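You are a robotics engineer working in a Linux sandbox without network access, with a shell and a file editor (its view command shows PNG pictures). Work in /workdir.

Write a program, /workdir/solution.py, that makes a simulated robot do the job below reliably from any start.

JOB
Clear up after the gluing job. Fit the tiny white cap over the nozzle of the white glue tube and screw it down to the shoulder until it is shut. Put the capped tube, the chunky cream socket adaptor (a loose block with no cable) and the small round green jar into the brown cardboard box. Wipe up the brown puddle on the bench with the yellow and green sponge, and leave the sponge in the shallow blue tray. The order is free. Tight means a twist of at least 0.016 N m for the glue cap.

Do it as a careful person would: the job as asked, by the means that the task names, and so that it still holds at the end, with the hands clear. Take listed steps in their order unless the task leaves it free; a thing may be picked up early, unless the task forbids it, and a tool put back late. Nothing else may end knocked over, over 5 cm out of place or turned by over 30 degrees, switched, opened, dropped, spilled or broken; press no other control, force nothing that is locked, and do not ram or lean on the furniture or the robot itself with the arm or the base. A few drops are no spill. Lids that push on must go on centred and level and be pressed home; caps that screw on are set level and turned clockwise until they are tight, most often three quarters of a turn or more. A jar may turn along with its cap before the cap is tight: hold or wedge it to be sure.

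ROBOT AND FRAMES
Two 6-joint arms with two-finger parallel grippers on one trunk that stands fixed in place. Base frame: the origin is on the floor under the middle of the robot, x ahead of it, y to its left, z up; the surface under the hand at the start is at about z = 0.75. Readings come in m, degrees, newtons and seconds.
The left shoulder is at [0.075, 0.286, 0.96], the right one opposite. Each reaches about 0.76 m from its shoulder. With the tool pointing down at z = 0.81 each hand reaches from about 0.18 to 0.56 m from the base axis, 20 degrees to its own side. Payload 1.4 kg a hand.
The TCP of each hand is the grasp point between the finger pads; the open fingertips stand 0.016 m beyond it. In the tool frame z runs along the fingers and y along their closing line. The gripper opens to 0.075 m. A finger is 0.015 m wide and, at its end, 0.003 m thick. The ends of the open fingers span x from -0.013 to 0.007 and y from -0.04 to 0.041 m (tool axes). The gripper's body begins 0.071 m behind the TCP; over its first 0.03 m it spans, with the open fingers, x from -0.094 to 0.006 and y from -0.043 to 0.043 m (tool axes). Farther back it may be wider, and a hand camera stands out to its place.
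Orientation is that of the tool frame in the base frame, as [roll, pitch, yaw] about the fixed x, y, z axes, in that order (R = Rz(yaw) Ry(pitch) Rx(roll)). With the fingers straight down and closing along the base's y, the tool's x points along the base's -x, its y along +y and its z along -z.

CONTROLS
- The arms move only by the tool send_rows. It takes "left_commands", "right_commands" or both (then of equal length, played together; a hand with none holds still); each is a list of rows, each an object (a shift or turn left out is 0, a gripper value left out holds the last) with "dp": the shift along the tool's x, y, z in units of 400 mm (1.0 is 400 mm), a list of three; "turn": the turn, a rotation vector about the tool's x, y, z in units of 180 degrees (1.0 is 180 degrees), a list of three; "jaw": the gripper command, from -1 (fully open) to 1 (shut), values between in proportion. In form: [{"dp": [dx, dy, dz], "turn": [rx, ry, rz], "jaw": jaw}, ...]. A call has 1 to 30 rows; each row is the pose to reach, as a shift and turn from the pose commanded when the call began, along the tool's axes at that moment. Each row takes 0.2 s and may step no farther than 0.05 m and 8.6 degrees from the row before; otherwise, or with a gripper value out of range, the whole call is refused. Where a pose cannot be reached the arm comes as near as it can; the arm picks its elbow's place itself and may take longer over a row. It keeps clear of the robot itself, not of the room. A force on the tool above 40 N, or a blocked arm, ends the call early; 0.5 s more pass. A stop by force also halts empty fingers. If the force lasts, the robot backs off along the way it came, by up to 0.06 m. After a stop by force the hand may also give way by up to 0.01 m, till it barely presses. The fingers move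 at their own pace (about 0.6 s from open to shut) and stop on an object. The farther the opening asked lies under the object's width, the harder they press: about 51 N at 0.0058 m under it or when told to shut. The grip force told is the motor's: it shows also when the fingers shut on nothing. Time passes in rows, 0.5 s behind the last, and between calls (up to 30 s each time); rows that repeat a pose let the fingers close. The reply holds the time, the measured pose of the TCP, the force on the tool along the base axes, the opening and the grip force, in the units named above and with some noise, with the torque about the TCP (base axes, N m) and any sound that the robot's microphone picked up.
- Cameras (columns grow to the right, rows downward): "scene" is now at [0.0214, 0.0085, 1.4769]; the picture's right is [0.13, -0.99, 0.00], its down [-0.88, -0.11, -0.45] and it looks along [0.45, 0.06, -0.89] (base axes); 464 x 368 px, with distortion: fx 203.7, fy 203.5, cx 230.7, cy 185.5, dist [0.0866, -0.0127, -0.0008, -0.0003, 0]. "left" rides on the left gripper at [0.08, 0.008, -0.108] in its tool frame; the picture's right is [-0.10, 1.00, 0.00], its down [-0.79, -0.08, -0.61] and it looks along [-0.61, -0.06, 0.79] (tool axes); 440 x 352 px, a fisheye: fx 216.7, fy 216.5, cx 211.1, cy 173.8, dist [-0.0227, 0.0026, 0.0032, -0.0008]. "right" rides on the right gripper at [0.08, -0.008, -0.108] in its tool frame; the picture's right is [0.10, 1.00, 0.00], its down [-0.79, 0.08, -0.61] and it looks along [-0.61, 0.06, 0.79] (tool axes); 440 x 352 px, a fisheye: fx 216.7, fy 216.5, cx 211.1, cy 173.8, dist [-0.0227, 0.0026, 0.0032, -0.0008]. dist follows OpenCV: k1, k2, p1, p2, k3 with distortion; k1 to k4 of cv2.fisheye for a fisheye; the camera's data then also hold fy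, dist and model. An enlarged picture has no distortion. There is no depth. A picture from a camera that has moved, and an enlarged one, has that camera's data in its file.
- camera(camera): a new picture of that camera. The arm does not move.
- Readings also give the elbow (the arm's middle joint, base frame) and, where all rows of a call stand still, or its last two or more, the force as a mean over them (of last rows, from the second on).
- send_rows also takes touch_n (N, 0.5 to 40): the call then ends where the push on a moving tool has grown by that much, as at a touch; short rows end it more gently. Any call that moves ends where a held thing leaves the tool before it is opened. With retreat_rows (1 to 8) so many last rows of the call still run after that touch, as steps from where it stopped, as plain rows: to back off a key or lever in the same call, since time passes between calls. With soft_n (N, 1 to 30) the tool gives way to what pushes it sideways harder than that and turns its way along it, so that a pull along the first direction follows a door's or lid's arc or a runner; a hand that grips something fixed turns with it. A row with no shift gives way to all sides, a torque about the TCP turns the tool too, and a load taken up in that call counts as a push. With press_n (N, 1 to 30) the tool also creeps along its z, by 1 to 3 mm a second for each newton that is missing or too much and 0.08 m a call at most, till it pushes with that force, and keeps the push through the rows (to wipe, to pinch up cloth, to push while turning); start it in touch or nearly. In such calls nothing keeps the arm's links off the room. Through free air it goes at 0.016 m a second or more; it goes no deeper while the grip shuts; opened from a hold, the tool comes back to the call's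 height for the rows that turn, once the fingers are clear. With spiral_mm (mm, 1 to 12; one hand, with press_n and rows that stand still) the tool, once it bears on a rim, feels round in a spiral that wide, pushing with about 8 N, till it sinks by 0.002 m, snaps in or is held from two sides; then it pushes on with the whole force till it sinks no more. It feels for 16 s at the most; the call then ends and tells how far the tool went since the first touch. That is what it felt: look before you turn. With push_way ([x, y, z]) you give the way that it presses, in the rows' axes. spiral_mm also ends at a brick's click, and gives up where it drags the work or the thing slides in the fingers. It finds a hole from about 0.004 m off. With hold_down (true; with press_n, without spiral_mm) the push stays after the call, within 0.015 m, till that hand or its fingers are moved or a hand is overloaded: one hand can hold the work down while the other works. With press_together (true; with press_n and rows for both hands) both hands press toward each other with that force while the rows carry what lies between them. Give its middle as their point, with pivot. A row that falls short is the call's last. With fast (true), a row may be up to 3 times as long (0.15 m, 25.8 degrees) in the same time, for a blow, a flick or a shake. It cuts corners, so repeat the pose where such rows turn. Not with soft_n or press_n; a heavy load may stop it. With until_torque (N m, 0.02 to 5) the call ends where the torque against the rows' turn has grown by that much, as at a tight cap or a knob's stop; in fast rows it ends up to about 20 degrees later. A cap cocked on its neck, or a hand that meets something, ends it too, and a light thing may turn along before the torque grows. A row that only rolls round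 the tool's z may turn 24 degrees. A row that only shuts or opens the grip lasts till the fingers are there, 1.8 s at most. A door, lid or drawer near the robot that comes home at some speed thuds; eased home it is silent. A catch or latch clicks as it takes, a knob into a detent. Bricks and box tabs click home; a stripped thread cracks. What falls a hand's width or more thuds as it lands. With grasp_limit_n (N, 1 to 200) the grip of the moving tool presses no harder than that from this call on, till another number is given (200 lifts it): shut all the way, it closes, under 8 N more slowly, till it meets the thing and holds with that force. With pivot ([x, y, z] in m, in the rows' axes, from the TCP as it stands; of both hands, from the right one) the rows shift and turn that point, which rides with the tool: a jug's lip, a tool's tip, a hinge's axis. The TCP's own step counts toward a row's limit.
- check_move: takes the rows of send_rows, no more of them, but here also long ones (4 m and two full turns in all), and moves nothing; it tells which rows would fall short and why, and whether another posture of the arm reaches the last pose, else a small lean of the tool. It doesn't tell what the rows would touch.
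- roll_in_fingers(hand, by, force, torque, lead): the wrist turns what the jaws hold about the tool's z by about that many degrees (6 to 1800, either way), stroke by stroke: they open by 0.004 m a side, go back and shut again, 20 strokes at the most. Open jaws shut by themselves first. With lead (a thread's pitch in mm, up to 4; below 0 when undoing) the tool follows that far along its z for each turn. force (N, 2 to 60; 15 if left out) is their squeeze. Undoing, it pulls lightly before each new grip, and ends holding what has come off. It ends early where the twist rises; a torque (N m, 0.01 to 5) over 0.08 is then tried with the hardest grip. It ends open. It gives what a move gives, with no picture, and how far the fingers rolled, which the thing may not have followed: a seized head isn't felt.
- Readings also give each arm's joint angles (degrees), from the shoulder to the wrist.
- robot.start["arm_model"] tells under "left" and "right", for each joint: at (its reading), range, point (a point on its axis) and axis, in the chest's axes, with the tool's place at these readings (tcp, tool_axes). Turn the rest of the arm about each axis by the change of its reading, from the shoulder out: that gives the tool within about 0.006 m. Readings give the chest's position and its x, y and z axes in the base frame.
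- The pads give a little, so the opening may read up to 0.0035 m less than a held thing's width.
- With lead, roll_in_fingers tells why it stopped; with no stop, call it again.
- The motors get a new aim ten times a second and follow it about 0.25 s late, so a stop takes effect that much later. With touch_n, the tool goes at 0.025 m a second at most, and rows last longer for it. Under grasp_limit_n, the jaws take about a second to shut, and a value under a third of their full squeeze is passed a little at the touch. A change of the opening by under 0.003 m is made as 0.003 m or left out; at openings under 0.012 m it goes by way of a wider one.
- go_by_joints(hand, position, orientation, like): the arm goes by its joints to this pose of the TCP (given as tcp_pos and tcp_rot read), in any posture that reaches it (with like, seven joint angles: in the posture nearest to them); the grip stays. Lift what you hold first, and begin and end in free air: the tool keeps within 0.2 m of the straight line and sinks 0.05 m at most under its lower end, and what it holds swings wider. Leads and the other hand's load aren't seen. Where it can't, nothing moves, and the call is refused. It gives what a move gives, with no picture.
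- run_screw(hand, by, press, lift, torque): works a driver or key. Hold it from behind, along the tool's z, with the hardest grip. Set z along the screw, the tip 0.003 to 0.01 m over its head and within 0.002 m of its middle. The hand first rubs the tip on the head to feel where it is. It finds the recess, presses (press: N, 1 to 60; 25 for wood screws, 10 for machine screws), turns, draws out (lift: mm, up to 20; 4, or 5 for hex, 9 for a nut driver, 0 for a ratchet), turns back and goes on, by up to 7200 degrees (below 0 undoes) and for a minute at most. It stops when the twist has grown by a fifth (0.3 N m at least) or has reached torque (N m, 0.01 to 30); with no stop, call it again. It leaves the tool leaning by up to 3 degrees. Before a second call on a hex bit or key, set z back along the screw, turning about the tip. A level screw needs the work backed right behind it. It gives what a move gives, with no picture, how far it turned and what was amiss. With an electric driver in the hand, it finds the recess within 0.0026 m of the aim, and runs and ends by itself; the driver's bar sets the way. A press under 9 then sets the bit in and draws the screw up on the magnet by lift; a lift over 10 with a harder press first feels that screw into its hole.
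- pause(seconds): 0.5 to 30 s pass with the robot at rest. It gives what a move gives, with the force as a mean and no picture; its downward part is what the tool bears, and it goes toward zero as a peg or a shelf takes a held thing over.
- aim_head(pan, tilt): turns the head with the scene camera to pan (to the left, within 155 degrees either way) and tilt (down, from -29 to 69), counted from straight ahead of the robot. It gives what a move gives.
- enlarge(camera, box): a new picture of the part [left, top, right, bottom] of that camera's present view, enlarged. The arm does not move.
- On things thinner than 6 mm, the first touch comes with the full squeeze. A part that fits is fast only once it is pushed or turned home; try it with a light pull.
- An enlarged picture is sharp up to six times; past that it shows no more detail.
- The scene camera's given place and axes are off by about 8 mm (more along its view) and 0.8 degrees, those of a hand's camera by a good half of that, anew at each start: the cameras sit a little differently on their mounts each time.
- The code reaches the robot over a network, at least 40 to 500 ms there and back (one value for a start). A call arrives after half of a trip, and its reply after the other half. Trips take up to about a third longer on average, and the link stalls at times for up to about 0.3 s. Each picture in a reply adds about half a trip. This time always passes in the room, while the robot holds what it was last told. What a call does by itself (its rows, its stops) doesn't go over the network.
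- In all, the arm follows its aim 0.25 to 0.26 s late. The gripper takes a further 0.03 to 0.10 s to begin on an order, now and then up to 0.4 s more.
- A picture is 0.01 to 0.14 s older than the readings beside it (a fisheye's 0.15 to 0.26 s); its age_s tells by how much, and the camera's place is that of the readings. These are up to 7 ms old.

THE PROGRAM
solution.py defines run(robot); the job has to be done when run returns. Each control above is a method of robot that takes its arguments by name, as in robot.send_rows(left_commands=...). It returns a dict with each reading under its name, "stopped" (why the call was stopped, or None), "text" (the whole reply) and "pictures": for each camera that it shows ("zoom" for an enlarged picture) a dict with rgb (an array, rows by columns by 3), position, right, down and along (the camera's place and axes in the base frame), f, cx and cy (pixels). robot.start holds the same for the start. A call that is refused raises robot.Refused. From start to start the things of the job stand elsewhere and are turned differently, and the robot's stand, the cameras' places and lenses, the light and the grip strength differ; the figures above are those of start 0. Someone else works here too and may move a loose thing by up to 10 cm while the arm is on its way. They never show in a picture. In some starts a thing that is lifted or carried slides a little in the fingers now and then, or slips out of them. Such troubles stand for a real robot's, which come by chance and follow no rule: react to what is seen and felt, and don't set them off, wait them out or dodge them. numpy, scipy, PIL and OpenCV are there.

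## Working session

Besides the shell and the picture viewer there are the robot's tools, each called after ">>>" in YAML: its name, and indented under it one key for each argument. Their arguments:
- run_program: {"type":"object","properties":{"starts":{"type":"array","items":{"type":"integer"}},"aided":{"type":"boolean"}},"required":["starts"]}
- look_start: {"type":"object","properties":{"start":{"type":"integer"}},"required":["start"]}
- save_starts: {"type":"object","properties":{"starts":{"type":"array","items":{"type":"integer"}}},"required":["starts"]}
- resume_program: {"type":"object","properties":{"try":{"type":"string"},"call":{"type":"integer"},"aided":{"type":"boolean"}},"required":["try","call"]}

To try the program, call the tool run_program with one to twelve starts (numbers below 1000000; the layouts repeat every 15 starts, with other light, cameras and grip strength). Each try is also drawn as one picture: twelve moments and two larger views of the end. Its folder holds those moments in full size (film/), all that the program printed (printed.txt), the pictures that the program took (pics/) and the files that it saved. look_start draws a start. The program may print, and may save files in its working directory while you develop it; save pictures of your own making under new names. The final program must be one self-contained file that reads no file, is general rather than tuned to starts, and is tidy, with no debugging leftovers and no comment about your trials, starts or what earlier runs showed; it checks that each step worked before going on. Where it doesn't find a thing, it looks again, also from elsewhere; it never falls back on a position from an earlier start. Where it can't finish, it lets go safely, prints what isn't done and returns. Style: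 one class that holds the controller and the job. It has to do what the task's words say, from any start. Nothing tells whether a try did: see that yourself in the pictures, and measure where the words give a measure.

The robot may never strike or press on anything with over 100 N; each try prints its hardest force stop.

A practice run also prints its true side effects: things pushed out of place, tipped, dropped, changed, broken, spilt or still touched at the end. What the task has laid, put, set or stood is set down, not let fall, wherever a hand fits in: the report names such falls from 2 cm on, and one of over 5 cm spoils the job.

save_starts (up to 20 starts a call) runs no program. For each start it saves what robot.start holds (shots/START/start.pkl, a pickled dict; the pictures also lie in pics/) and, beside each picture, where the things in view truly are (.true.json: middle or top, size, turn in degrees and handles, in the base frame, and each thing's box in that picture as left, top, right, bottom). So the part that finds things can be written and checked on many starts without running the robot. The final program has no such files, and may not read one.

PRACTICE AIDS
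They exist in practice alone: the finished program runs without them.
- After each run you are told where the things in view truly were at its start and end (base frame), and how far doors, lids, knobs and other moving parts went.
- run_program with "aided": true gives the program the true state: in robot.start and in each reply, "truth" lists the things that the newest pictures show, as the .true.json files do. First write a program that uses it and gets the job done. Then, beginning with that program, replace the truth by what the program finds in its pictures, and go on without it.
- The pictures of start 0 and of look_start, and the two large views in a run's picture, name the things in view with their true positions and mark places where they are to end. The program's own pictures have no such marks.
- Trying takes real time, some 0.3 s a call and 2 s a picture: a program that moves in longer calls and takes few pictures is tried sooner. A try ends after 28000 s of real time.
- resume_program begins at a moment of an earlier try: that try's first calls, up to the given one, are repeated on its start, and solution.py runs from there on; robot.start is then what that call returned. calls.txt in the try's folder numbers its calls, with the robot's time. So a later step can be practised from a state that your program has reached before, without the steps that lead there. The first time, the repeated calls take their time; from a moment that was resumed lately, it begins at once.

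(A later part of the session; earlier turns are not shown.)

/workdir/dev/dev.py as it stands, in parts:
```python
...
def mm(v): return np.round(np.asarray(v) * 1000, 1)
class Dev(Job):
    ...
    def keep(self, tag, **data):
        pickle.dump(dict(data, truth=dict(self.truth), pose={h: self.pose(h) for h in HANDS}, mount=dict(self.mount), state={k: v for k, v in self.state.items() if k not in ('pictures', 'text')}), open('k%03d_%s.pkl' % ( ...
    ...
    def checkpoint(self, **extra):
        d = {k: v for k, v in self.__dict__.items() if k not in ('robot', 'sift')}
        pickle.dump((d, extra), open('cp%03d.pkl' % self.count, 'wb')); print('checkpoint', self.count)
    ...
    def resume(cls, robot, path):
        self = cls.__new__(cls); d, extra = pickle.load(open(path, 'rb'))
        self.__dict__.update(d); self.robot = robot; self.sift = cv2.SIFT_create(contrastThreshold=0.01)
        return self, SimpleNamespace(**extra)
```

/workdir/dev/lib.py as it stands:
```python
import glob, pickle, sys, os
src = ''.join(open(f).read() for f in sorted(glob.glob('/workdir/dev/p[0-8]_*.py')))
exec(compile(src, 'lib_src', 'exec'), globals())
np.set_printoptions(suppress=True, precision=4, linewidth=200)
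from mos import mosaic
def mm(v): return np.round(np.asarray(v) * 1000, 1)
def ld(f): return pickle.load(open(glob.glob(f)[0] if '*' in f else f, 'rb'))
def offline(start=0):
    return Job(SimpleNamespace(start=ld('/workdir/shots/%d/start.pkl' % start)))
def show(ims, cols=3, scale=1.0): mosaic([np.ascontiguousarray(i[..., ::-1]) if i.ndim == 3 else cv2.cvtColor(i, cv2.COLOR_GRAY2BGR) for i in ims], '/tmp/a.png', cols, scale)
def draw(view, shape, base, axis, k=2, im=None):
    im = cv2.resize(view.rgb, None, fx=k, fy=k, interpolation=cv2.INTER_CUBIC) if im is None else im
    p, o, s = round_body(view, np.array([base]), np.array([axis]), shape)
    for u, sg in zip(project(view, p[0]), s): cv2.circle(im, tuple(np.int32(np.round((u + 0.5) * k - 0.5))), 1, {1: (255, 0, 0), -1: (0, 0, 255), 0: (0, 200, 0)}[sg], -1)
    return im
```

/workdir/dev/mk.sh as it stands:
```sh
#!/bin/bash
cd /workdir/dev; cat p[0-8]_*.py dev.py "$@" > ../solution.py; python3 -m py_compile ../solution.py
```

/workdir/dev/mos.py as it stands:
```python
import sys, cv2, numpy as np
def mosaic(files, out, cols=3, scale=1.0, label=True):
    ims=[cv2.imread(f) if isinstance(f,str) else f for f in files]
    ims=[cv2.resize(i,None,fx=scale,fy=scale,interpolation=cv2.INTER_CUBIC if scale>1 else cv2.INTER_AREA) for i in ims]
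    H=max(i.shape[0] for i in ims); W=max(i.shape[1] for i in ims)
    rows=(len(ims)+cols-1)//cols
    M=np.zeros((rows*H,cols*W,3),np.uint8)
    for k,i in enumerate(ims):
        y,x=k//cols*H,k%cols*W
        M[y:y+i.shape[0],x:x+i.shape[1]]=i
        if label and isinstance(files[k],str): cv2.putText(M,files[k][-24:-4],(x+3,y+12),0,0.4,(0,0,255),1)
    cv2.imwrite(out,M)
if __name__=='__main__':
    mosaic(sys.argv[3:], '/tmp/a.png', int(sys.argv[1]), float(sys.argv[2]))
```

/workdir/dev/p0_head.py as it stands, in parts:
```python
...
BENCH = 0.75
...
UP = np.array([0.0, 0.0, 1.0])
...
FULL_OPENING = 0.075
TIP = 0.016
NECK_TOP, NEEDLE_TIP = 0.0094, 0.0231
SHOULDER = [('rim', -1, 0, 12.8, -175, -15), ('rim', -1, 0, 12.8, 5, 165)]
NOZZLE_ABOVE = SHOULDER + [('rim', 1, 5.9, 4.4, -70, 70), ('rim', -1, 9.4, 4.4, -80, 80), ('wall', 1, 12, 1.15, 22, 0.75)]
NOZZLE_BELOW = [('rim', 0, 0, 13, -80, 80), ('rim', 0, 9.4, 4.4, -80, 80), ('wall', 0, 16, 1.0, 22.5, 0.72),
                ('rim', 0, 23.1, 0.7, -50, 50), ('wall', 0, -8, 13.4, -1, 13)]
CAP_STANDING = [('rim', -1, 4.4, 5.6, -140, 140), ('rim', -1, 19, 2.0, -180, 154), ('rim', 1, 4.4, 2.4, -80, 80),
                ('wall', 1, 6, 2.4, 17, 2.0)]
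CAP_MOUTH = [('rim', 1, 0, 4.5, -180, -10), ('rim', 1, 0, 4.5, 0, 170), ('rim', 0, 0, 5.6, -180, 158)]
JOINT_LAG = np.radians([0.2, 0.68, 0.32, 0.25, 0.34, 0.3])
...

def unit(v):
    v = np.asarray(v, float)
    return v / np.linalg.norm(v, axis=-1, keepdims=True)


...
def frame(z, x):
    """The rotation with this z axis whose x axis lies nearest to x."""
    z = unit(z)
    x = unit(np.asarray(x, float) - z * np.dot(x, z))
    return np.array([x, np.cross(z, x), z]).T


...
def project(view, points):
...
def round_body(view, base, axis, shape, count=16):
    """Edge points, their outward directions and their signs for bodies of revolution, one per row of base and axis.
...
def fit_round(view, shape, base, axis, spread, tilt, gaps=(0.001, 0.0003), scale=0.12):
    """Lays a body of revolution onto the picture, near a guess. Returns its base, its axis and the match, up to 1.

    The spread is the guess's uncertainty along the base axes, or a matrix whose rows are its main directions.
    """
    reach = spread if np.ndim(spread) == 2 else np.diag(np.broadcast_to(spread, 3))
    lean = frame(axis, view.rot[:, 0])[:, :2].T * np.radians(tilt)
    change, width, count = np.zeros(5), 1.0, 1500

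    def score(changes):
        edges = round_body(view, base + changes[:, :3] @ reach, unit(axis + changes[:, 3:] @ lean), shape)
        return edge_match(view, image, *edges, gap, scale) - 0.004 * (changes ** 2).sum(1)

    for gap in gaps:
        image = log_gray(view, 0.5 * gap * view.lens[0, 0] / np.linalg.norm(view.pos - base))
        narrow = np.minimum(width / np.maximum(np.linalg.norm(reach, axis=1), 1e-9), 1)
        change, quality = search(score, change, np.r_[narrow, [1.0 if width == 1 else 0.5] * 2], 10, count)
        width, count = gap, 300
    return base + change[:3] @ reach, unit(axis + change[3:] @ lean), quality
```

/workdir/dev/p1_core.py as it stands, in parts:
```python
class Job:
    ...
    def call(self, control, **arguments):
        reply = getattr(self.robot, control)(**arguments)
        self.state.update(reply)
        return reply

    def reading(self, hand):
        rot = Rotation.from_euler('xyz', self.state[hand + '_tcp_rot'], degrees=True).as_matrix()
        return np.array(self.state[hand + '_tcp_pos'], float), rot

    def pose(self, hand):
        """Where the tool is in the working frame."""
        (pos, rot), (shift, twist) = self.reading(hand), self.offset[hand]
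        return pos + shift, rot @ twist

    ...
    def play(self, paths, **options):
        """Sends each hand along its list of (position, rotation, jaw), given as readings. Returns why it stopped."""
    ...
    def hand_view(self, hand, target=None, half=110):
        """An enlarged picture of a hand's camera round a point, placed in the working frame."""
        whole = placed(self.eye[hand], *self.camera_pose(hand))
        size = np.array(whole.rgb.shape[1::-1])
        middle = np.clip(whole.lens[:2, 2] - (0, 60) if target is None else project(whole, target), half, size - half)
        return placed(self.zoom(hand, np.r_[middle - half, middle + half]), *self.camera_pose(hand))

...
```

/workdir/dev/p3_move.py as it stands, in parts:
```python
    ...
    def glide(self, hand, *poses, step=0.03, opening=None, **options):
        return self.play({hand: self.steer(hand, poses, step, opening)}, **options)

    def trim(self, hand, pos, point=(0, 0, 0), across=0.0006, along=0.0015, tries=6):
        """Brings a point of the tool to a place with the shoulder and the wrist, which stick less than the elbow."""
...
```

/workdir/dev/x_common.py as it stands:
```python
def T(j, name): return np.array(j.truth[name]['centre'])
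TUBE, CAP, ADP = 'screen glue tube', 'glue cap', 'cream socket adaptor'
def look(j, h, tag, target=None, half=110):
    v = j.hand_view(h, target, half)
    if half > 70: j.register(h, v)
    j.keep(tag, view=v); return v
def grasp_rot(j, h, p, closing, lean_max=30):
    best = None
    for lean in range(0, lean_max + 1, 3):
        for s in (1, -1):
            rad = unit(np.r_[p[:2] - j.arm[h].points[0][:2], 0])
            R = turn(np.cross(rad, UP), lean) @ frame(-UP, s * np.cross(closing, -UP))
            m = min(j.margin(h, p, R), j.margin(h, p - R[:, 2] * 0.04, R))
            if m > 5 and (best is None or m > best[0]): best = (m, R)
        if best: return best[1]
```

View /tmp/a.png

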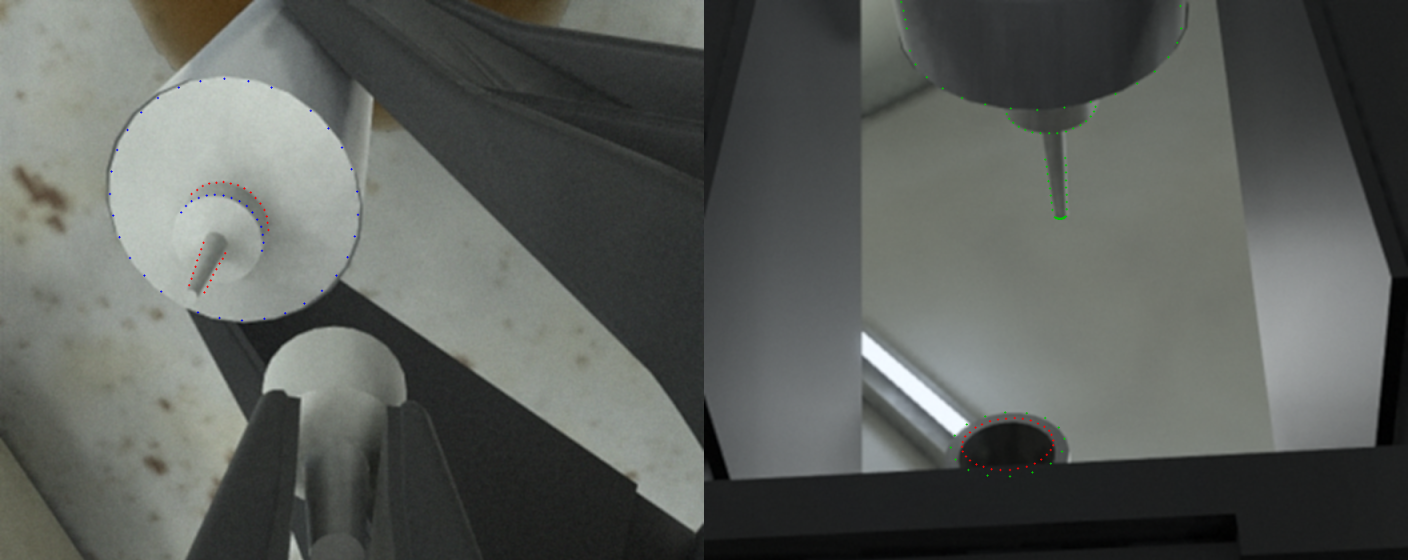

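```bash
cd /workdir/dev; python3 - <<'E'
s=open('p0_head.py').read()
s=s.replace("CAP_MOUTH =","CAP_HELD = [('rim', 0, 0, 5.6, -75, 75), ('rim', 0, 19, 2.0, -180, 158), ('wall', 0, 11, 2.25, 18, 2.03)]\nCAP_MOUTH =")
open('p0_head.py','w').write(s)
E
cat > x_mate.py <<'E'
def draw(view, shape, base, axis, im=None, k=1):
    im = view.rgb.copy() if im is None else im
    p, o, s = round_body(view, np.array([base]), np.array([axis]), shape)
    for u, sg in zip(project(view, p[0]), s): cv2.circle(im, tuple(np.int32(np.round(u))), 0, {1: (255, 0, 0), -1: (0, 0, 255), 0: (0, 200, 0)}[sg], -1)
    return im
def to_tool(j, h, base, axis):
    p, R = j.pose(h); return R.T @ (base - p), R.T @ axis
def of_tool(j, h, base, axis):
    p, R = j.pose(h); return p + R @ base, R @ axis
def sight(view, base, across, depth):
    F = frame(base - view.pos, view.rot[:, 0]); return (F * [across, across, depth]).T
def pics(j, tag):
    m = of_tool(j, 'right', *j.cap)[0]
    a = j.hand_view('right', m, 37); b = j.hand_view('left', of_tool(j, 'left', *j.tube)[0] + UP * 0.018, 37)
    j.keep(tag, a=a, b=b); return a, b
def measure(j, tag, free=True, wide=False):
    a, b = pics(j, tag)
    tl, al = of_tool(j, 'left', *j.tube)
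    tl, al, ql = fit_round(b, NOZZLE_BELOW if free else NOZZLE_BELOW[:2] + NOZZLE_BELOW[4:], tl, al, sight(b, tl, 0.002, 0.001), 3 if free else 1, (0.001, 0.0005, 0.0003))
    j.tube = to_tool(j, 'left', tl, al)
    if wide: j.link = fit_round(a, SHOULDER, tl, al, 0.009, 0, (0.002, 0.0007))[0] - tl, np.zeros(3)
    tr, ar, qr = fit_round(a, NOZZLE_ABOVE if free else SHOULDER, tl + j.link[0], unit(al + j.link[1]), 0.002, 5 if free else 0, (0.0008, 0.0003))
    j.link = tr - tl, ar - al
    cr, xr = of_tool(j, 'right', *j.cap)
    cr, xr, qc = fit_round(a, CAP_HELD, cr, xr, sight(a, cr, 0.001, 0.0003), 2, (0.0005, 0.0003), 0.08)
    j.cap = to_tool(j, 'right', cr, xr)
    d = cr - tr - ar * NECK_TOP
    cl, xl, qm = fit_round(b, CAP_MOUTH, tl + al * NECK_TOP + d, unit(xr - j.link[1]), sight(b, tl, 0.002, 0.0005), 1)
    dl = cl - tl - al * NECK_TOP
    Wr = np.linalg.inv(sight(a, cr, 0.00015, 0.003)).T; Wl = np.linalg.inv(sight(b, cl, 0.00015, 0.003)).T
    f = d if wide else np.linalg.lstsq(np.r_[Wr, Wl], np.r_[Wr @ d, Wl @ dl], rcond=None)[0]
    print(tag, 'q', np.round([ql, qr, qc, qm], 2), 'd', mm(d), mm(dl), 'fused', mm(f), 'h %.1f' % (f @ ar * 1000), 'lat', mm(f - ar * (f @ ar)), 'tilt', np.degrees(np.cross(xr, ar)).round(1), 'cap', mm(j.cap[0]), j.cap[1].round(3), 'tube', mm(j.tube[0]), j.tube[1].round(3))
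    cv2.imwrite('m%03d.png' % j.count, np.hstack([draw(a, CAP_HELD, cr, xr, draw(a, NOZZLE_ABOVE, tr, ar)), draw(b, CAP_MOUTH, cl, xl, draw(b, NOZZLE_BELOW, tl, al))])[..., ::-1])
    return cr - f, ar, xr
def goto(j, neck, ar, xr, h, trim=True):
    R = j.pose('right')[1]; c = np.cross(xr, ar)
    if np.linalg.norm(c) > 0.02: R = cv2.Rodrigues(c)[0] @ R
    j.glide('right', (neck + ar * h - R @ j.cap[0], R), step=0.01)
    if trim: print('   trim', mm(j.trim('right', neck + ar * h, j.cap[0], 0.0004)))
E
cat > e8.py <<'E'
def run(robot):
    j, x = Dev.resume(robot, '/workdir/runs/010_start0/cp060.pkl')
    j.cap = x.capbase, x.capaxis
    j.tube = to_tool(j, 'left', np.array([0.387, -0.136, 0.877]), unit([0.03, -0.05, 1]))
    m = measure(j, 'a', wide=True)
    goto(j, *m, 0.021); m = measure(j, 'b')
    goto(j, *m, 0.017); m = measure(j, 'c')
    j.checkpoint()
    goto(j, *m, 0.009); m = measure(j, 'd', False)
    goto(j, *m, 0.003); m = measure(j, 'e', False)
    j.checkpoint(); j.tr(TUBE, CAP)
E
./mk.sh x_common.py x_mate.py e8.py
```

```text
(no output)
```

>>> resume_program:
  try: "010_start0"
  call: 60
  aided: true

```text
start 0: the program ran to its end; ended at 99 s after 29 calls; force stops 0; side effects: glue is still touched; glue/cap is still touched; sponge was laid on the spill, not wiped over it; picture: runs/011_start0/film.png
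truly, at the start (base frame, m): screen glue tube middle [0.5, -0.058, 0.796], turned 89.0 degrees; box for repaired phones middle [0.429, 0.378, 0.78], turned 37.0 degrees; cream socket adaptor middle [0.5, -0.064, 0.769], turned 90.0 degrees; flux jar middle [0.52, 0.07, 0.762], turned 90.0 degrees; sponge middle [0.402, -0.338, 0.766]; parts tray top [0.52, -0.29, 0.751], turned 88.0 degrees; green flux lid middle [0.52, 0.07, 0.771], turned 90.0 degrees; parts tray middle [0.52, -0.29, 0.759], turned 90.0 degrees; yellow screwdriver middle [0.613, -0.178, 0.756], turned 87.0 degrees; hot air heat knob middle [0.569, -0.402, 0.808], turned to -0.0 degrees (shut -120.0, open 120.0); hot air station flex middle [0.613, -0.032, 0.757]; red screwdriver middle [0.636, -0.188, 0.756], turned 98.0 degrees; hot air station plug middle [0.61, 0.2, 0.783], turned 90.0 degrees; hot air switch middle [0.574, -0.445, 0.807], turned to 12.0 degrees (shut 12.0, open -12.0)
truly, at the end (base frame, m): screen glue tube middle [0.392, -0.127, 0.819], turned 128.0 degrees; box for repaired phones middle [0.429, 0.378, 0.78], turned 37.0 degrees; cream socket adaptor middle [0.51, -0.064, 0.769], turned 91.0 degrees; flux jar middle [0.52, 0.07, 0.762], turned 90.0 degrees; sponge middle [0.402, -0.338, 0.766]; parts tray top [0.52, -0.29, 0.751], turned 88.0 degrees; glue cap middle [0.396, -0.134, 0.887], turned 80.0 degrees; parts tray middle [0.52, -0.29, 0.759], turned 90.0 degrees; green flux lid middle [0.52, 0.07, 0.771], turned 90.0 degrees; yellow screwdriver middle [0.613, -0.178, 0.756], turned 87.0 degrees; hot air station flex middle [0.613, -0.032, 0.757]; red screwdriver middle [0.636, -0.188, 0.756], turned 98.0 degrees; grey phone battery middle [0.645, 0.05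, 0.753], turned 172.0 degrees; board brush middle [0.725, -0.17, 0.758], turned 94.0 degrees; blue phone battery middle [0.705, 0.025, 0.753], turned -160.0 degrees; hot air handpiece middle [0.684, -0.338, 0.795], turned -180.0 degrees
truly, parts that move: hot air heat knob turns from -120 (shut) to 120 (open) degrees: -0 at the start, -0 to -0 on the way, -0 at the end; hot air switch turns from 12 (shut) to -12 (open) degrees: 12 at the start, 12 to 12 on the way, 12 at the end
 
#69 83s send_rows r at [ 394.1 -137.5  917.1] err [-0.3 -0.6 -1. ] F [3.4, 1.9, 1.2] w 0.0069 15.0  
   trim [-0.5 -0.8  0.8]
b q [0.86 0.86 0.85 0.89] d [ 0.  -0.4 21.2] [ 1.2  0.5 20.9] fused [ 0.6  0.7 20. ] h 19.9 lat [-0.1  2.9  0.3] tilt [ 2.4 -0.6 -0.2] cap [ 2.7 -0.4 25.9] [ 0.    -0.045 -0.999] tube [-28.2   0.    5. ] [-0.99  -0.001 -0.139]
#72 85s send_rows r at [ 393.8 -141.6  914.1] err [-0.6 -0.1 -3.4] F [4.8, 2.6, 0.8] w 0.0069 14.4  
#73 86s send_rows r at [ 392.6 -140.7  913.2] err [-2.  -1.  -1.5] F [0.0, 0.1, -0.4] w 0.0069 14.9  
#74 87s send_rows r at [ 393.1 -141.1  913.1] err [-2.4  0.2 -0.7] F [-3.7, -2.8, -1.9] w 0.0069 14.7  
#75 88s send_rows r at [ 393.8 -141.   913.1] err [-1.6  0.3 -0.7] F [1.0, 0.4, 0.6] w 0.0069 14.5  
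   trim [ 0.  -0.1  0.9]
c q [0.85 0.69 0.81 0.89] d [-0.3 -3.  17. ] [ 0.9 -2.3 16.5] fused [ 0.3 -1.7 15.6] h 15.7 lat [-0.4 -0.2 -0. ] tilt [-0.2 -0.3 -0. ] cap [ 2.6 -0.2 25.8] [-0.008 -0.053 -0.999] tube [-28.9  -0.    5.3] [-0.988  0.001 -0.154]
checkpoint 77
#78 90s send_rows r at [ 393.5 -139.7  906.4] err [ 1.1 -0.2  4.7] F [1.5, -0.1, 2.8] w 0.0069 15.0  
#79 91s send_rows r at [ 394.9 -140.3  906.3] err [ 0.1  0.4 -0.9] F [4.5, 1.2, 1.1] w 0.0069 14.5  
#80 92s send_rows r at [ 393.  -139.7  906.4] err [ 0.3 -0.  -0.8] F [4.2, 2.7, 1.3] w 0.0069 14.7  
#81 93s send_rows r at [ 393.7 -140.6  906.3] err [-1.8 -0.1 -0.8] F [0.9, -1.0, -0.5] w 0.0069 15.3  
#82 94s send_rows r at [ 393.1 -139.8  906.2] err [-1.5 -1.  -0.7] F [-1.7, -0.9, -0.5] w 0.0069 14.9  
#83 95s send_rows r at [ 393.7 -140.3  906.4] err [-1.8  0.2 -0.5] F [1.9, 1.2, 0.0] w 0.0069 14.8  
   trim [0.1 0.  0.1]
d q [0.82 0.86 0.73 0.86] d [-0.5 -1.6  9.2] [ 0.3 -0.4  9.4] fused [-0.1 -0.6  8.8] h 8.8 lat [-0.6  0.3  0.1] tilt [ 1.6  0.4 -0. ] cap [ 3.2 -0.4 26. ] [-0.032 -0.038 -0.999] tube [-28.5   0.    5.3] [-0.99   0.004 -0.14 ]
#86 97s send_rows r at [ 394.6 -140.2  901.1] err [0.2 1.  0.3] F [2.2, 1.5, 1.2] w 0.0069 14.9  
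#87 98s send_rows r at [ 394.4 -140.7  901.4] err [ 0.4  1.4 -0.6] F [-0.2, 1.0, -1.2] w 0.0069 14.6  
   trim [-0.2 -0.  -0.8]
e q [0.93 0.85 0.85 0.76] d [-0.2 -1.2  5.3] [ 1.3 -0.2  5.3] fused [0.5 0.2 4.2] h 4.2 lat [0.3 0.7 0.1] tilt [ 0.6 -0.1 -0. ] cap [ 3.2 -0.4 26.1] [-0.039 -0.038 -0.999] tube [-28.5   0.    5.3] [-0.991  0.002 -0.136]
checkpoint 89
  truth screen glue tube [0.392, -0.127, 0.819] yaw 128.0 tilt 7 [0.766, 0.871]
  truth glue cap [0.396, -0.134, 0.887] yaw 80.0 tilt 6 [0.877, 0.897]
```

```bash
cd /workdir/dev; python3 mos.py 2 0.9 ../runs/011_start0/m*.png
```

```text
(no output)
```

View /tmp/a.png

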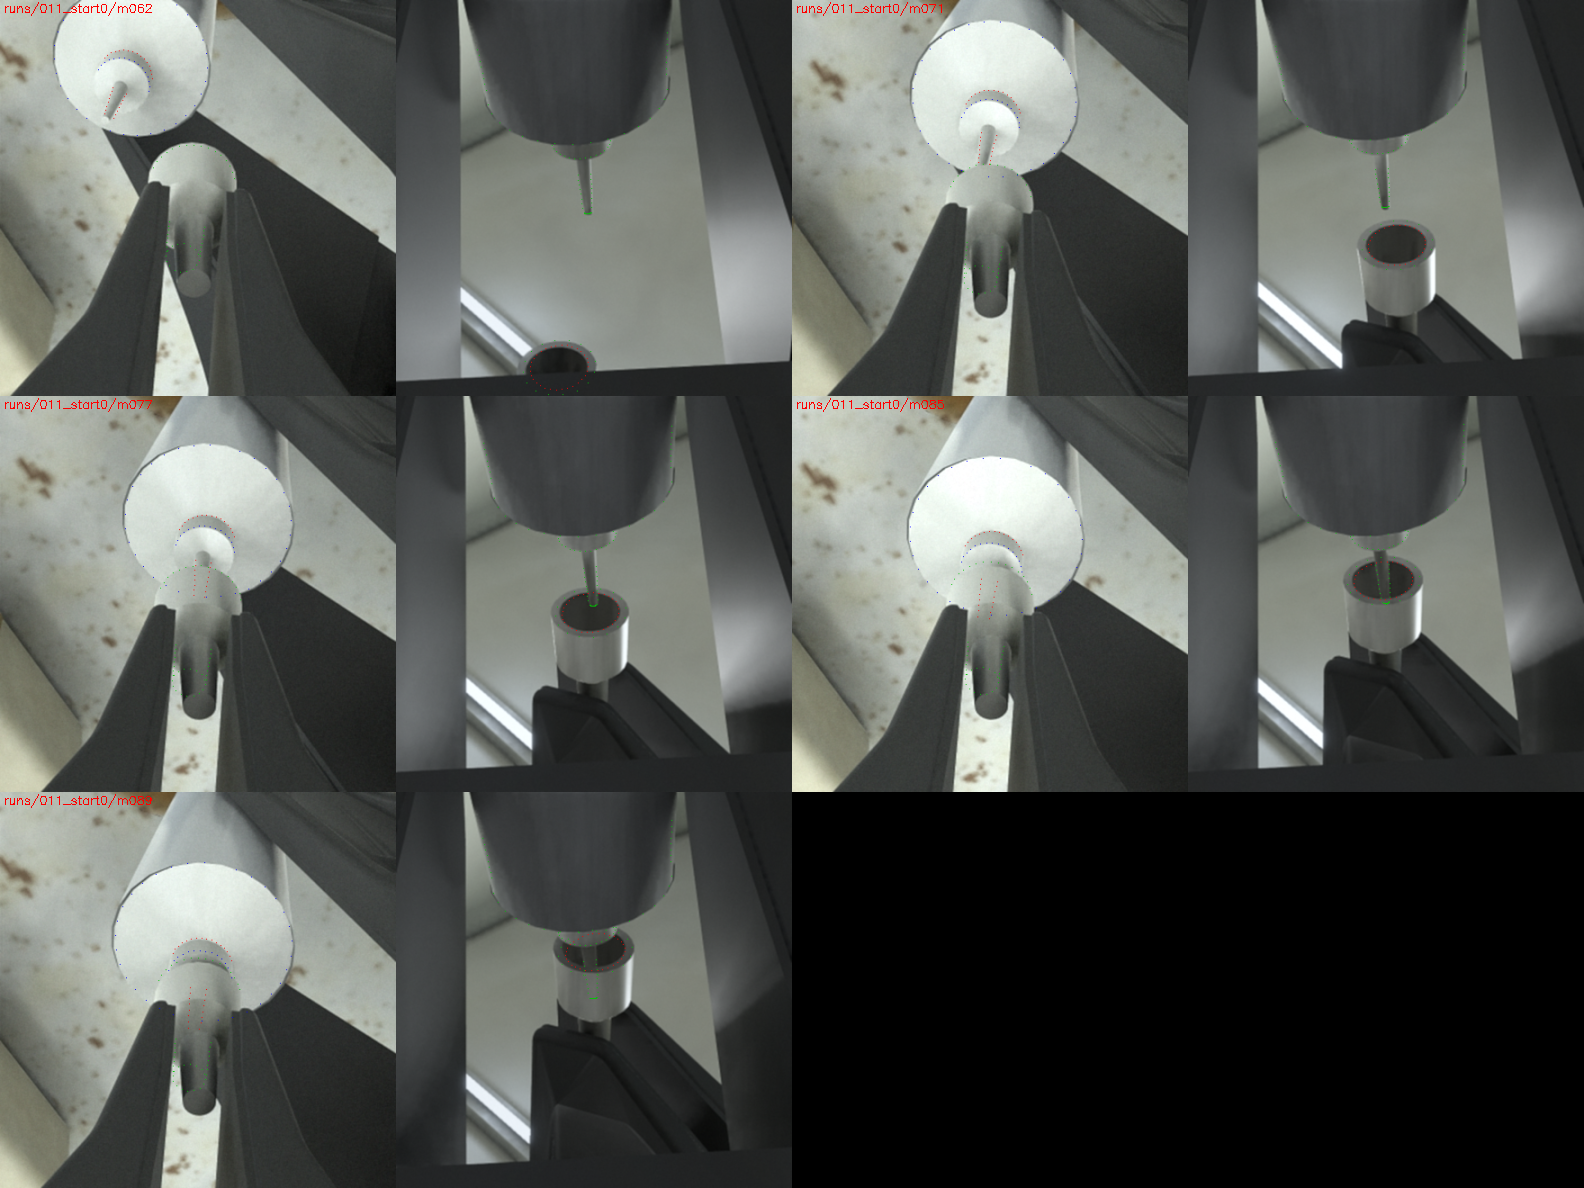

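```bash
cd /workdir/dev; cat > t3.py <<'E'
from lib import *
r='/workdir/runs/011_start0/'
A=ld(r+'k062*'); B=ld(r+'k071*')
def en(i,lo,hi): return np.uint8(np.clip((i.astype(float)-lo)/(hi-lo),0,1)*255)
v=ld('/workdir/runs/010_start0/k048*')['view']
show([en(A['a'].rgb[140:340,140:290],20,230),en(B['b'].rgb[210:410,150:300],20,200),en(v.rgb[140:340,140:290],40,200)],3,3.5)
E
python3 t3.py
```

```text
(no output)
```

View /tmp/a.png

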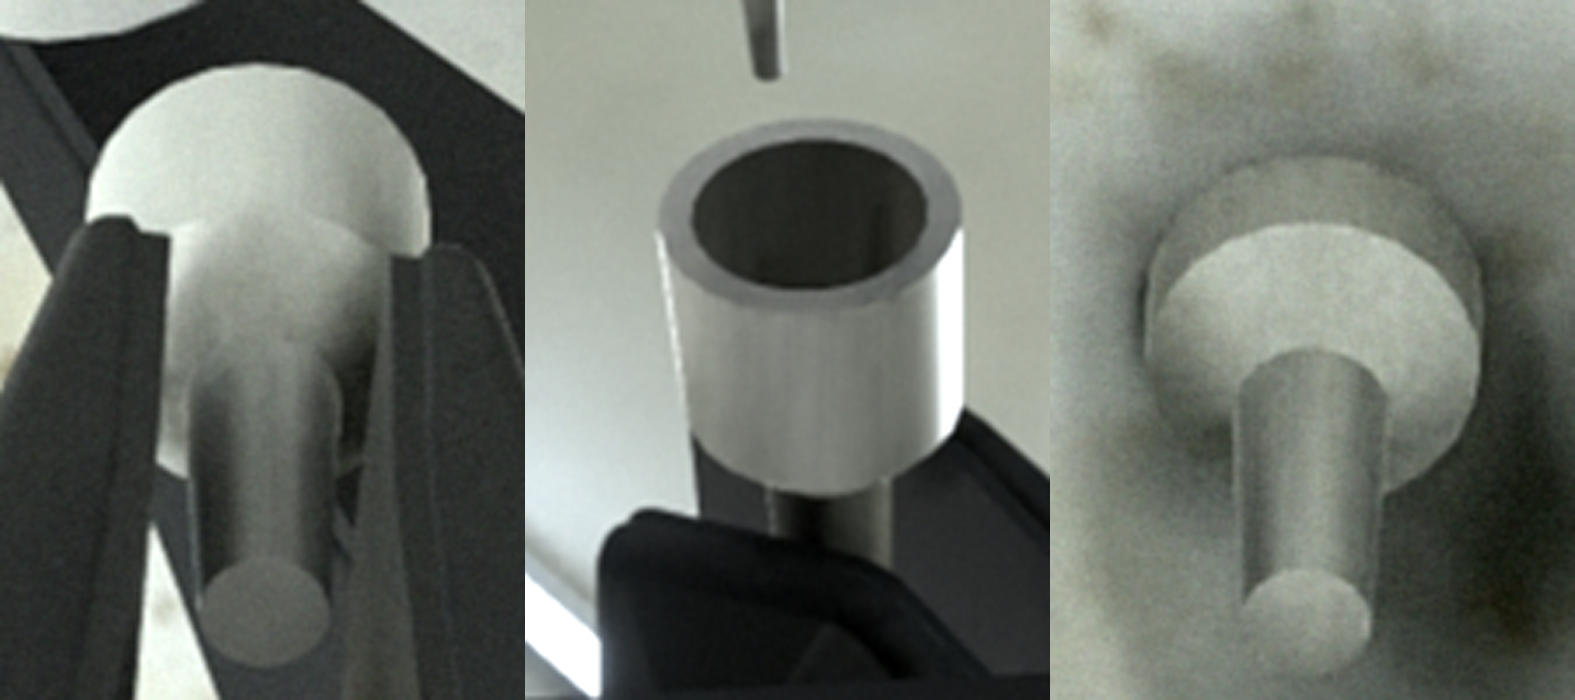

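```bash
cd /workdir/dev; cat > t3.py <<'E'
from lib import *
r='/workdir/runs/011_start0/'
A=ld(r+'k062*'); B=ld(r+'k071*'); a=A['a']; b=B['b']
v=ld('/workdir/runs/010_start0/k048*')['view']
def P(p,k,o): return (np.array(p,float)-[525*k,0]+0.5)/3.5+o-0.5
pa=lambda p:P(p,0,[140,140]); pb=lambda p:P(p,1,[150,210]); pv=lambda p:P(p,2,[140,140])
def dist(view,pts,base,axis,h,r):
    F=frame(axis,[1,0,0]); t=np.linspace(0,2*np.pi,2880)
    c=project(view,base+axis*h+r*(np.cos(t)[:,None]*F[:,0]+np.sin(t)[:,None]*F[:,1]))
    cen=project(view,base+axis*h)
    d=np.linalg.norm(pts[:,None]-c[None],axis=2); k=d.argmin(1)
    return np.linalg.norm(pts-cen,axis=1)-np.linalg.norm(c[k]-cen,axis=1)
def res(x):
    ba=x[:3]; aa=unit([x[3],x[4],1]); bb=x[5:8]; ab=unit([x[8],x[9],1]); bv=np.r_[x[10:12],BENCH-x[12]]
    sink,hs,hc,ht,R,ri,rs,rt=x[12:]
    return np.r_[dist(a,pa([(88,205),(110,135),(180,78),(260,62),(340,82),(410,150),(431,220)]),ba,aa,0,R),
      dist(a,pa([(200,218),(310,212),(360,235),(160,468),(355,462)]),ba,aa,hs,R),
      dist(a,pa([(201,612),(265,557),(330,612),(265,668)]),ba,aa,ht,rt),
      dist(b,pb([(657,218),(720,138),(812,118),(900,137),(963,208),(900,288),(812,306),(720,290)]),bb,ab,0,R),
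      dist(b,pb([(692,215),(812,139),(928,211),(812,288)]),bb,ab,0,ri),
      dist(b,pb([(695,438),(760,484),(830,495),(900,473),(960,412)]),bb,ab,hs,R),
      dist(v,pv([(1165,232),(1230,175),(1315,155),(1400,176),(1465,240)]),bv,UP,sink,R),
      dist(v,pv([(1148,350),(1200,260),(1315,224),(1420,255),(1479,355),(1440,455),(1390,492),(1225,480)]),bv,UP,hs,R),
      dist(v,pv([(1240,385),(1310,348),(1380,385)]),bv,UP,hc,rs),
      dist(v,pv([(1243,622),(1308,570),(1372,622),(1308,676)]),bv,UP,ht,rt),(aa-UP)*30,(x[19]+x[18]*0-0.00205)*3000, (ht-sink-0.019)*2000]
p,R=A['pose']['right']
x0=np.r_[p+R@[0.001,0,0.029],0,0,0.392,-0.14,0.905,0.03,-0.05,0.497,-0.175,0.0054,0.0098,0.0128,0.0244,0.0057,0.0044,0.0025,0.00205]
s=optimize.least_squares(res,x0,x_scale=0.001)
print(mm(R.T@(s.x[:3]-p)),s.x[3:5],mm(s.x[5:8]),s.x[8:10],mm(s.x[10:12]),np.round(s.x[12:]*1000,2),np.abs(s.fun).max().round(2))
p,R=ld('/workdir/runs/010_start0/k048*')['pose']['right']; print(mm(R.T@(np.r_[s.x[10:12],BENCH-s.x[12]]-p)))
E
python3 t3.py
```

```text
[ 2.5 -0.4 25.9] [-0.0284  0.0287] [ 384.6 -131.7  901.8] [-0.0206 -0.0128] [ 497.2 -174.8] [ 4.42  8.98 11.89 23.71  5.64  4.5   2.6   2.  ] 3.09
[ 0.3 -0.6 29.4]
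```

```bash
cd /workdir/dev; python3 - <<'E'
s=open('p0_head.py').read()
a=s.index("CAP_STANDING ="); b=s.index("\n\n\ndef unit")
s=s[:a]+"""CAP_STANDING = [('rim', -1, 4.2, 5.65, -140, 140), ('rim', -1, 19, 2.0, -180, 158), ('rim', 1, 7.1, 2.5, -80, 80),
                ('wall', 1, 8, 2.5, 17, 2.1)]
CAP_HELD = [('rim', 0, 0, 5.65, -75, 75), ('rim', 0, 23.8, 2.0, -180, 158), ('wall', 0, 14, 2.42, 22, 2.08)]
CAP_MOUTH = [('rim', 1, 0, 4.45, -180, -10), ('rim', 1, 0, 4.45, 0, 170), ('wall', 0, 0.5, 5.65, 8.5, 5.65),
             ('rim', 0, 9, 5.65, -80, 80)]"""+s[b:]
open('p0_head.py','w').write(s)
E
cat > e9.py <<'E'
def run(robot):
    j, x = Dev.resume(robot, '/workdir/runs/011_start0/cp089.pkl')
    j.cap = np.array([0.0005, -0.0005, 0.029]), np.array([0, 0, -1.0])
    m = measure(j, 'a', False)
    goto(j, *m, 0.001); m = measure(j, 'b', False)
    goto(j, *m, -0.002); m = measure(j, 'c', False)
    j.checkpoint()
    for k in range(2):
        j.play({'right': [(*j.command['right'], j.jaw['right'])] * 10}, press_n=3)
        j.command['right'] = j.reading('right')
        m = measure(j, 'd', False); print(mm(j.pose('left')[0])); j.tr(TUBE, CAP)
    j.checkpoint()
    for k in range(3):
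        j.call('roll_in_fingers', hand='right', by=120, force=15, torque=0.03, lead=1)
        j.command['right'] = j.reading('right')
        m = measure(j, 'e', False); print(mm(j.pose('left')[0])); j.tr(TUBE, CAP)
E
./mk.sh x_common.py x_mate.py e9.py
```

```text
(no output)
```

>>> resume_program:
  try: "011_start0"
  call: 89
  aided: true

```text
start 0: the program crashed; ended at 100 s after 2 calls; force stops 0; side effects: glue is still touched; glue/cap is still touched; sponge was laid on the spill, not wiped over it; picture: runs/012_start0/film.png
truly, at the start (base frame, m): screen glue tube middle [0.5, -0.058, 0.796], turned 89.0 degrees; box for repaired phones middle [0.429, 0.378, 0.78], turned 37.0 degrees; cream socket adaptor middle [0.5, -0.064, 0.769], turned 90.0 degrees; flux jar middle [0.52, 0.07, 0.762], turned 90.0 degrees; sponge middle [0.402, -0.338, 0.766]; parts tray top [0.52, -0.29, 0.751], turned 88.0 degrees; green flux lid middle [0.52, 0.07, 0.771], turned 90.0 degrees; parts tray middle [0.52, -0.29, 0.759], turned 90.0 degrees; yellow screwdriver middle [0.613, -0.178, 0.756], turned 87.0 degrees; hot air heat knob middle [0.569, -0.402, 0.808], turned to -0.0 degrees (shut -120.0, open 120.0); hot air station flex middle [0.613, -0.032, 0.757]; red screwdriver middle [0.636, -0.188, 0.756], turned 98.0 degrees; hot air station plug middle [0.61, 0.2, 0.783], turned 90.0 degrees; hot air switch middle [0.574, -0.445, 0.807], turned to 12.0 degrees (shut 12.0, open -12.0)
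truly, at the end (base frame, m): screen glue tube middle [0.392, -0.127, 0.819], turned 128.0 degrees; box for repaired phones middle [0.429, 0.378, 0.78], turned 37.0 degrees; cream socket adaptor middle [0.51, -0.064, 0.769], turned 91.0 degrees; sponge middle [0.402, -0.338, 0.766]; parts tray top [0.52, -0.29, 0.751], turned 88.0 degrees; glue cap middle [0.396, -0.134, 0.887], turned 80.0 degrees; parts tray middle [0.52, -0.29, 0.759], turned 90.0 degrees; green flux lid middle [0.52, 0.07, 0.771], turned 90.0 degrees; yellow screwdriver middle [0.613, -0.178, 0.756], turned 87.0 degrees; hot air station flex middle [0.613, -0.032, 0.757]; red screwdriver middle [0.636, -0.188, 0.756], turned 98.0 degrees; grey phone battery middle [0.645, 0.05, 0.753], turned 172.0 degrees; board brush middle [0.725, -0.17, 0.758], turned 94.0 degrees; blue phone battery middle [0.705, 0.025, 0.753], turned -160.0 degrees; hot air handpiece middle [0.684, -0.338, 0.795], turned -180.0 degrees; hot air cradle middle [0.693, -0.338, 0.78], turned 90.0 degrees
truly, parts that move: hot air heat knob turns from -120 (shut) to 120 (open) degrees: -0 at the start, -0 to -0 on the way, -0 at the end; hot air switch turns from 12 (shut) to -12 (open) degrees: 12 at the start, 12 to 12 on the way, 12 at the end
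a q [0.92 0.83 0.89 0.77] d [1.  0.9 2.8] [0.2 1.  4. ] fused [0.7 0.  4.5] h 4.5 lat [0.4 0.6 0. ] tilt [2.2 3.6 0.3] cap [ 0.9 -0.6 29.2] [-0.031  0.03  -0.999] tube [-28.6   0.    5.4] [-0.991  0.004 -0.133]
Traceback (most recent call last):
  File "solution.py", line 608, in run
    goto(j, *m, 0.001); m = measure(j, 'b', False)
    ~~~~^^^^^^^^^^^^^^
  File "solution.py", line 602, in goto
    j.glide('right', (neck + ar * h - R @ j.cap[0], R), step=0.01)
    ~~~~~~~^^^^^^^^^^^^^^^^^^^^^^^^^^^^^^^^^^^^^^^^^^^^^^^^^^^^^^^
  File "solution.py", line 476, in glide
    return self.play({hand: self.steer(hand, poses, step, opening)}, **options)
                            ~~~~~~~~~~^^^^^^^^^^^^^^^^^^^^^^^^^^^^
  File "solution.py", line 459, in steer
    lead = JOINT_LAG * np.clip((angles - last) / 0.002, -1, 1) + JOINT_SAG
           ^^^^^^^^^
NameError: name 'JOINT_LAG' is not defined
```

```bash
cd /workdir/dev; python3 mos.py 2 0.7 ../runs/012_start0/m*.png; head -20 ../runs/012_start0/printed.txt | cut -c1-260
```

```text
a q [0.92 0.83 0.89 0.77] d [1.  0.9 2.8] [0.2 1.  4. ] fused [0.7 0.  4.5] h 4.5 lat [0.4 0.6 0. ] tilt [2.2 3.6 0.3] cap [ 0.9 -0.6 29.2] [-0.031  0.03  -0.999] tube [-28.6   0.    5.4] [-0.991  0.004 -0.133]
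Traceback (most recent call last):
  File "solution.py", line 608, in run
    goto(j, *m, 0.001); m = measure(j, 'b', False)
    ~~~~^^^^^^^^^^^^^^
  File "solution.py", line 602, in goto
    j.glide('right', (neck + ar * h - R @ j.cap[0], R), step=0.01)
    ~~~~~~~^^^^^^^^^^^^^^^^^^^^^^^^^^^^^^^^^^^^^^^^^^^^^^^^^^^^^^^
  File "solution.py", line 476, in glide
    return self.play({hand: self.steer(hand, poses, step, opening)}, **options)
                            ~~~~~~~~~~^^^^^^^^^^^^^^^^^^^^^^^^^^^^
  File "solution.py", line 459, in steer
    lead = JOINT_LAG * np.clip((angles - last) / 0.002, -1, 1) + JOINT_SAG
           ^^^^^^^^^
NameError: name 'JOINT_LAG' is not defined
```

View /tmp/a.png

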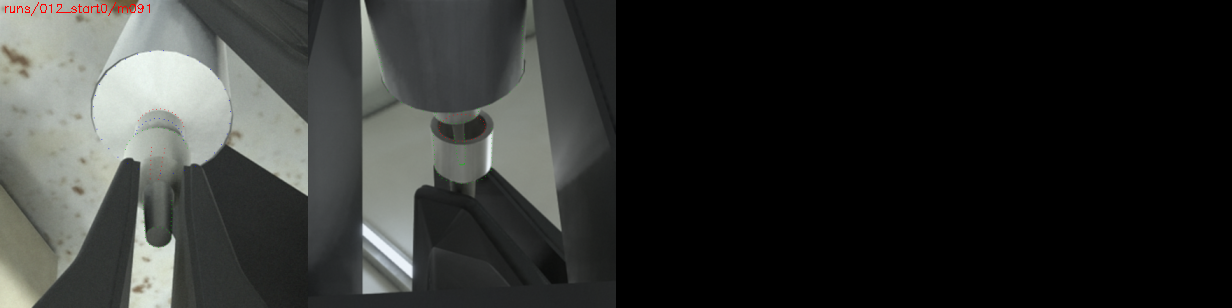

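```bash
cd /workdir/dev; python3 - <<'E'
s=open('p0_head.py').read()
s=s.replace("TIP = 0.016\n","TIP = 0.016\nJOINT_LAG = np.radians([0.2, 0.68, 0.32, 0.25, 0.34, 0.3])\nJOINT_SAG = np.radians([0.0, -0.1, -0.04, 0.0, 0.0, 0.0])\n")
s=s.replace("[:, :2].T * np.radians(tilt)","[:, :2].T * np.radians(np.broadcast_to(tilt, 2))[:, None]")
s=s.replace("CAP_HELD = [('rim', 0, 0, 5.65, -75, 75), ('rim', 0, 23.8, 2.0, -180, 158), ('wall', 0, 14, 2.42, 22, 2.08)]","CAP_HELD = [('rim', 0, 0, 5.65, -75, 75), ('rim', 0, 23.8, 2.0, -180, 158)]")
open('p0_head.py','w').write(s)
s=open('x_mate.py').read()
s=s.replace("sight(a, cr, 0.001, 0.0003), 2, (0.0005, 0.0003), 0.08)","sight(a, cr, 0.0006, 0.0002), (0.4, 1.5), (0.0005, 0.0003), 0.08)").replace("    j.cap = to_tool(j, 'right', cr, xr)\n","    if free: j.cap = to_tool(j, 'right', cr, xr)\n    else: cr, xr = of_tool(j, 'right', *j.cap)\n")
open('x_mate.py','w').write(s)
E
cat > t3.py <<'E'
from lib import *
exec(open('x_mate.py').read())
ims=[]
for k in ('062','071','077','085','089'):
    d=ld('/workdir/runs/011_start0/k%s*'%k); a=d['a']; p,R=d['pose']['right']
    c=p+R@[0.0005,-0.0003,0.029]
    cr,xr,q=fit_round(a,CAP_HELD,c,-R[:,2],sight(a,c,0.0006,0.0002),(0.4,1.5),(0.0005,0.0003),0.08)
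    print(mm(R.T@(cr-p)),R.T@xr,q); ims.append(draw(a,CAP_HELD,cr,xr)[140:380,140:300])
show(ims,5,1.8)
E
python3 t3.py
```

```text
[ 0.8 -0.1 29.1] [-0.0177  0.0091 -0.9998] 0.935405720689889
[ 0.8  0.1 29.2] [-0.0074  0.003  -1.    ] 0.8523390333705038
[ 0.9 -0.2 29.2] [-0.0284  0.0054 -0.9996] 0.772572695452047
[ 0.6  0.2 29.1] [-0.02   -0.0038 -0.9998] 0.6945421070634908
[ 0.7 -0.  29.1] [-0.0191  0.0058 -0.9998] 0.8321803172190385
```

View /tmp/a.png

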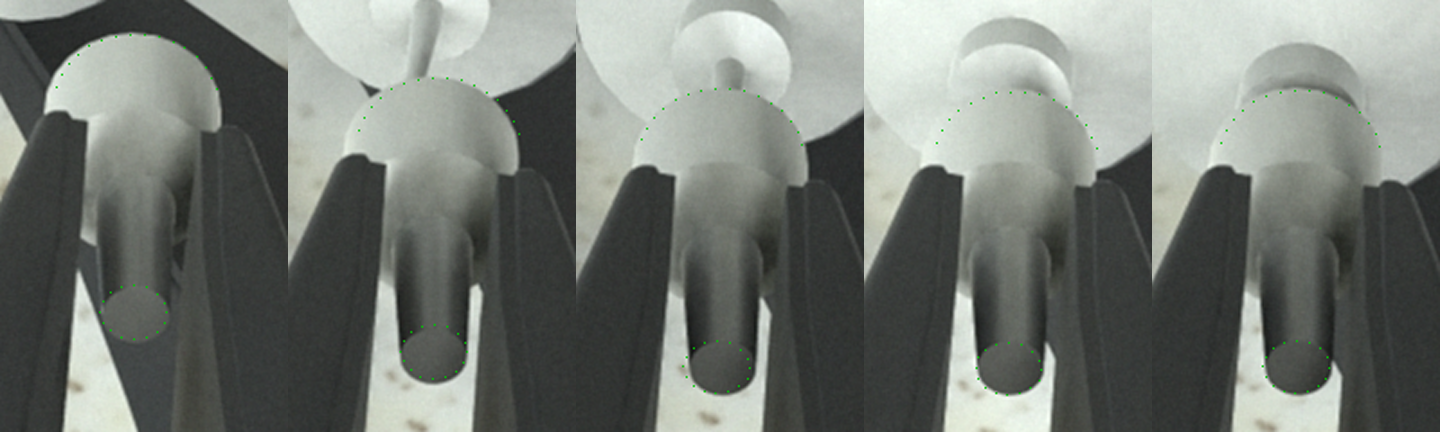

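```bash
cd /workdir/dev; sed -i 's/j.cap = np.array(\[0.0005, -0.0005, 0.029\]), np.array(\[0, 0, -1.0\])/j.cap = np.array([0.0008, -0.0003, 0.0291]), unit([-0.018, 0.005, -1.0])/' e9.py; ./mk.sh x_common.py x_mate.py e9.py
```

```text
(no output)
```

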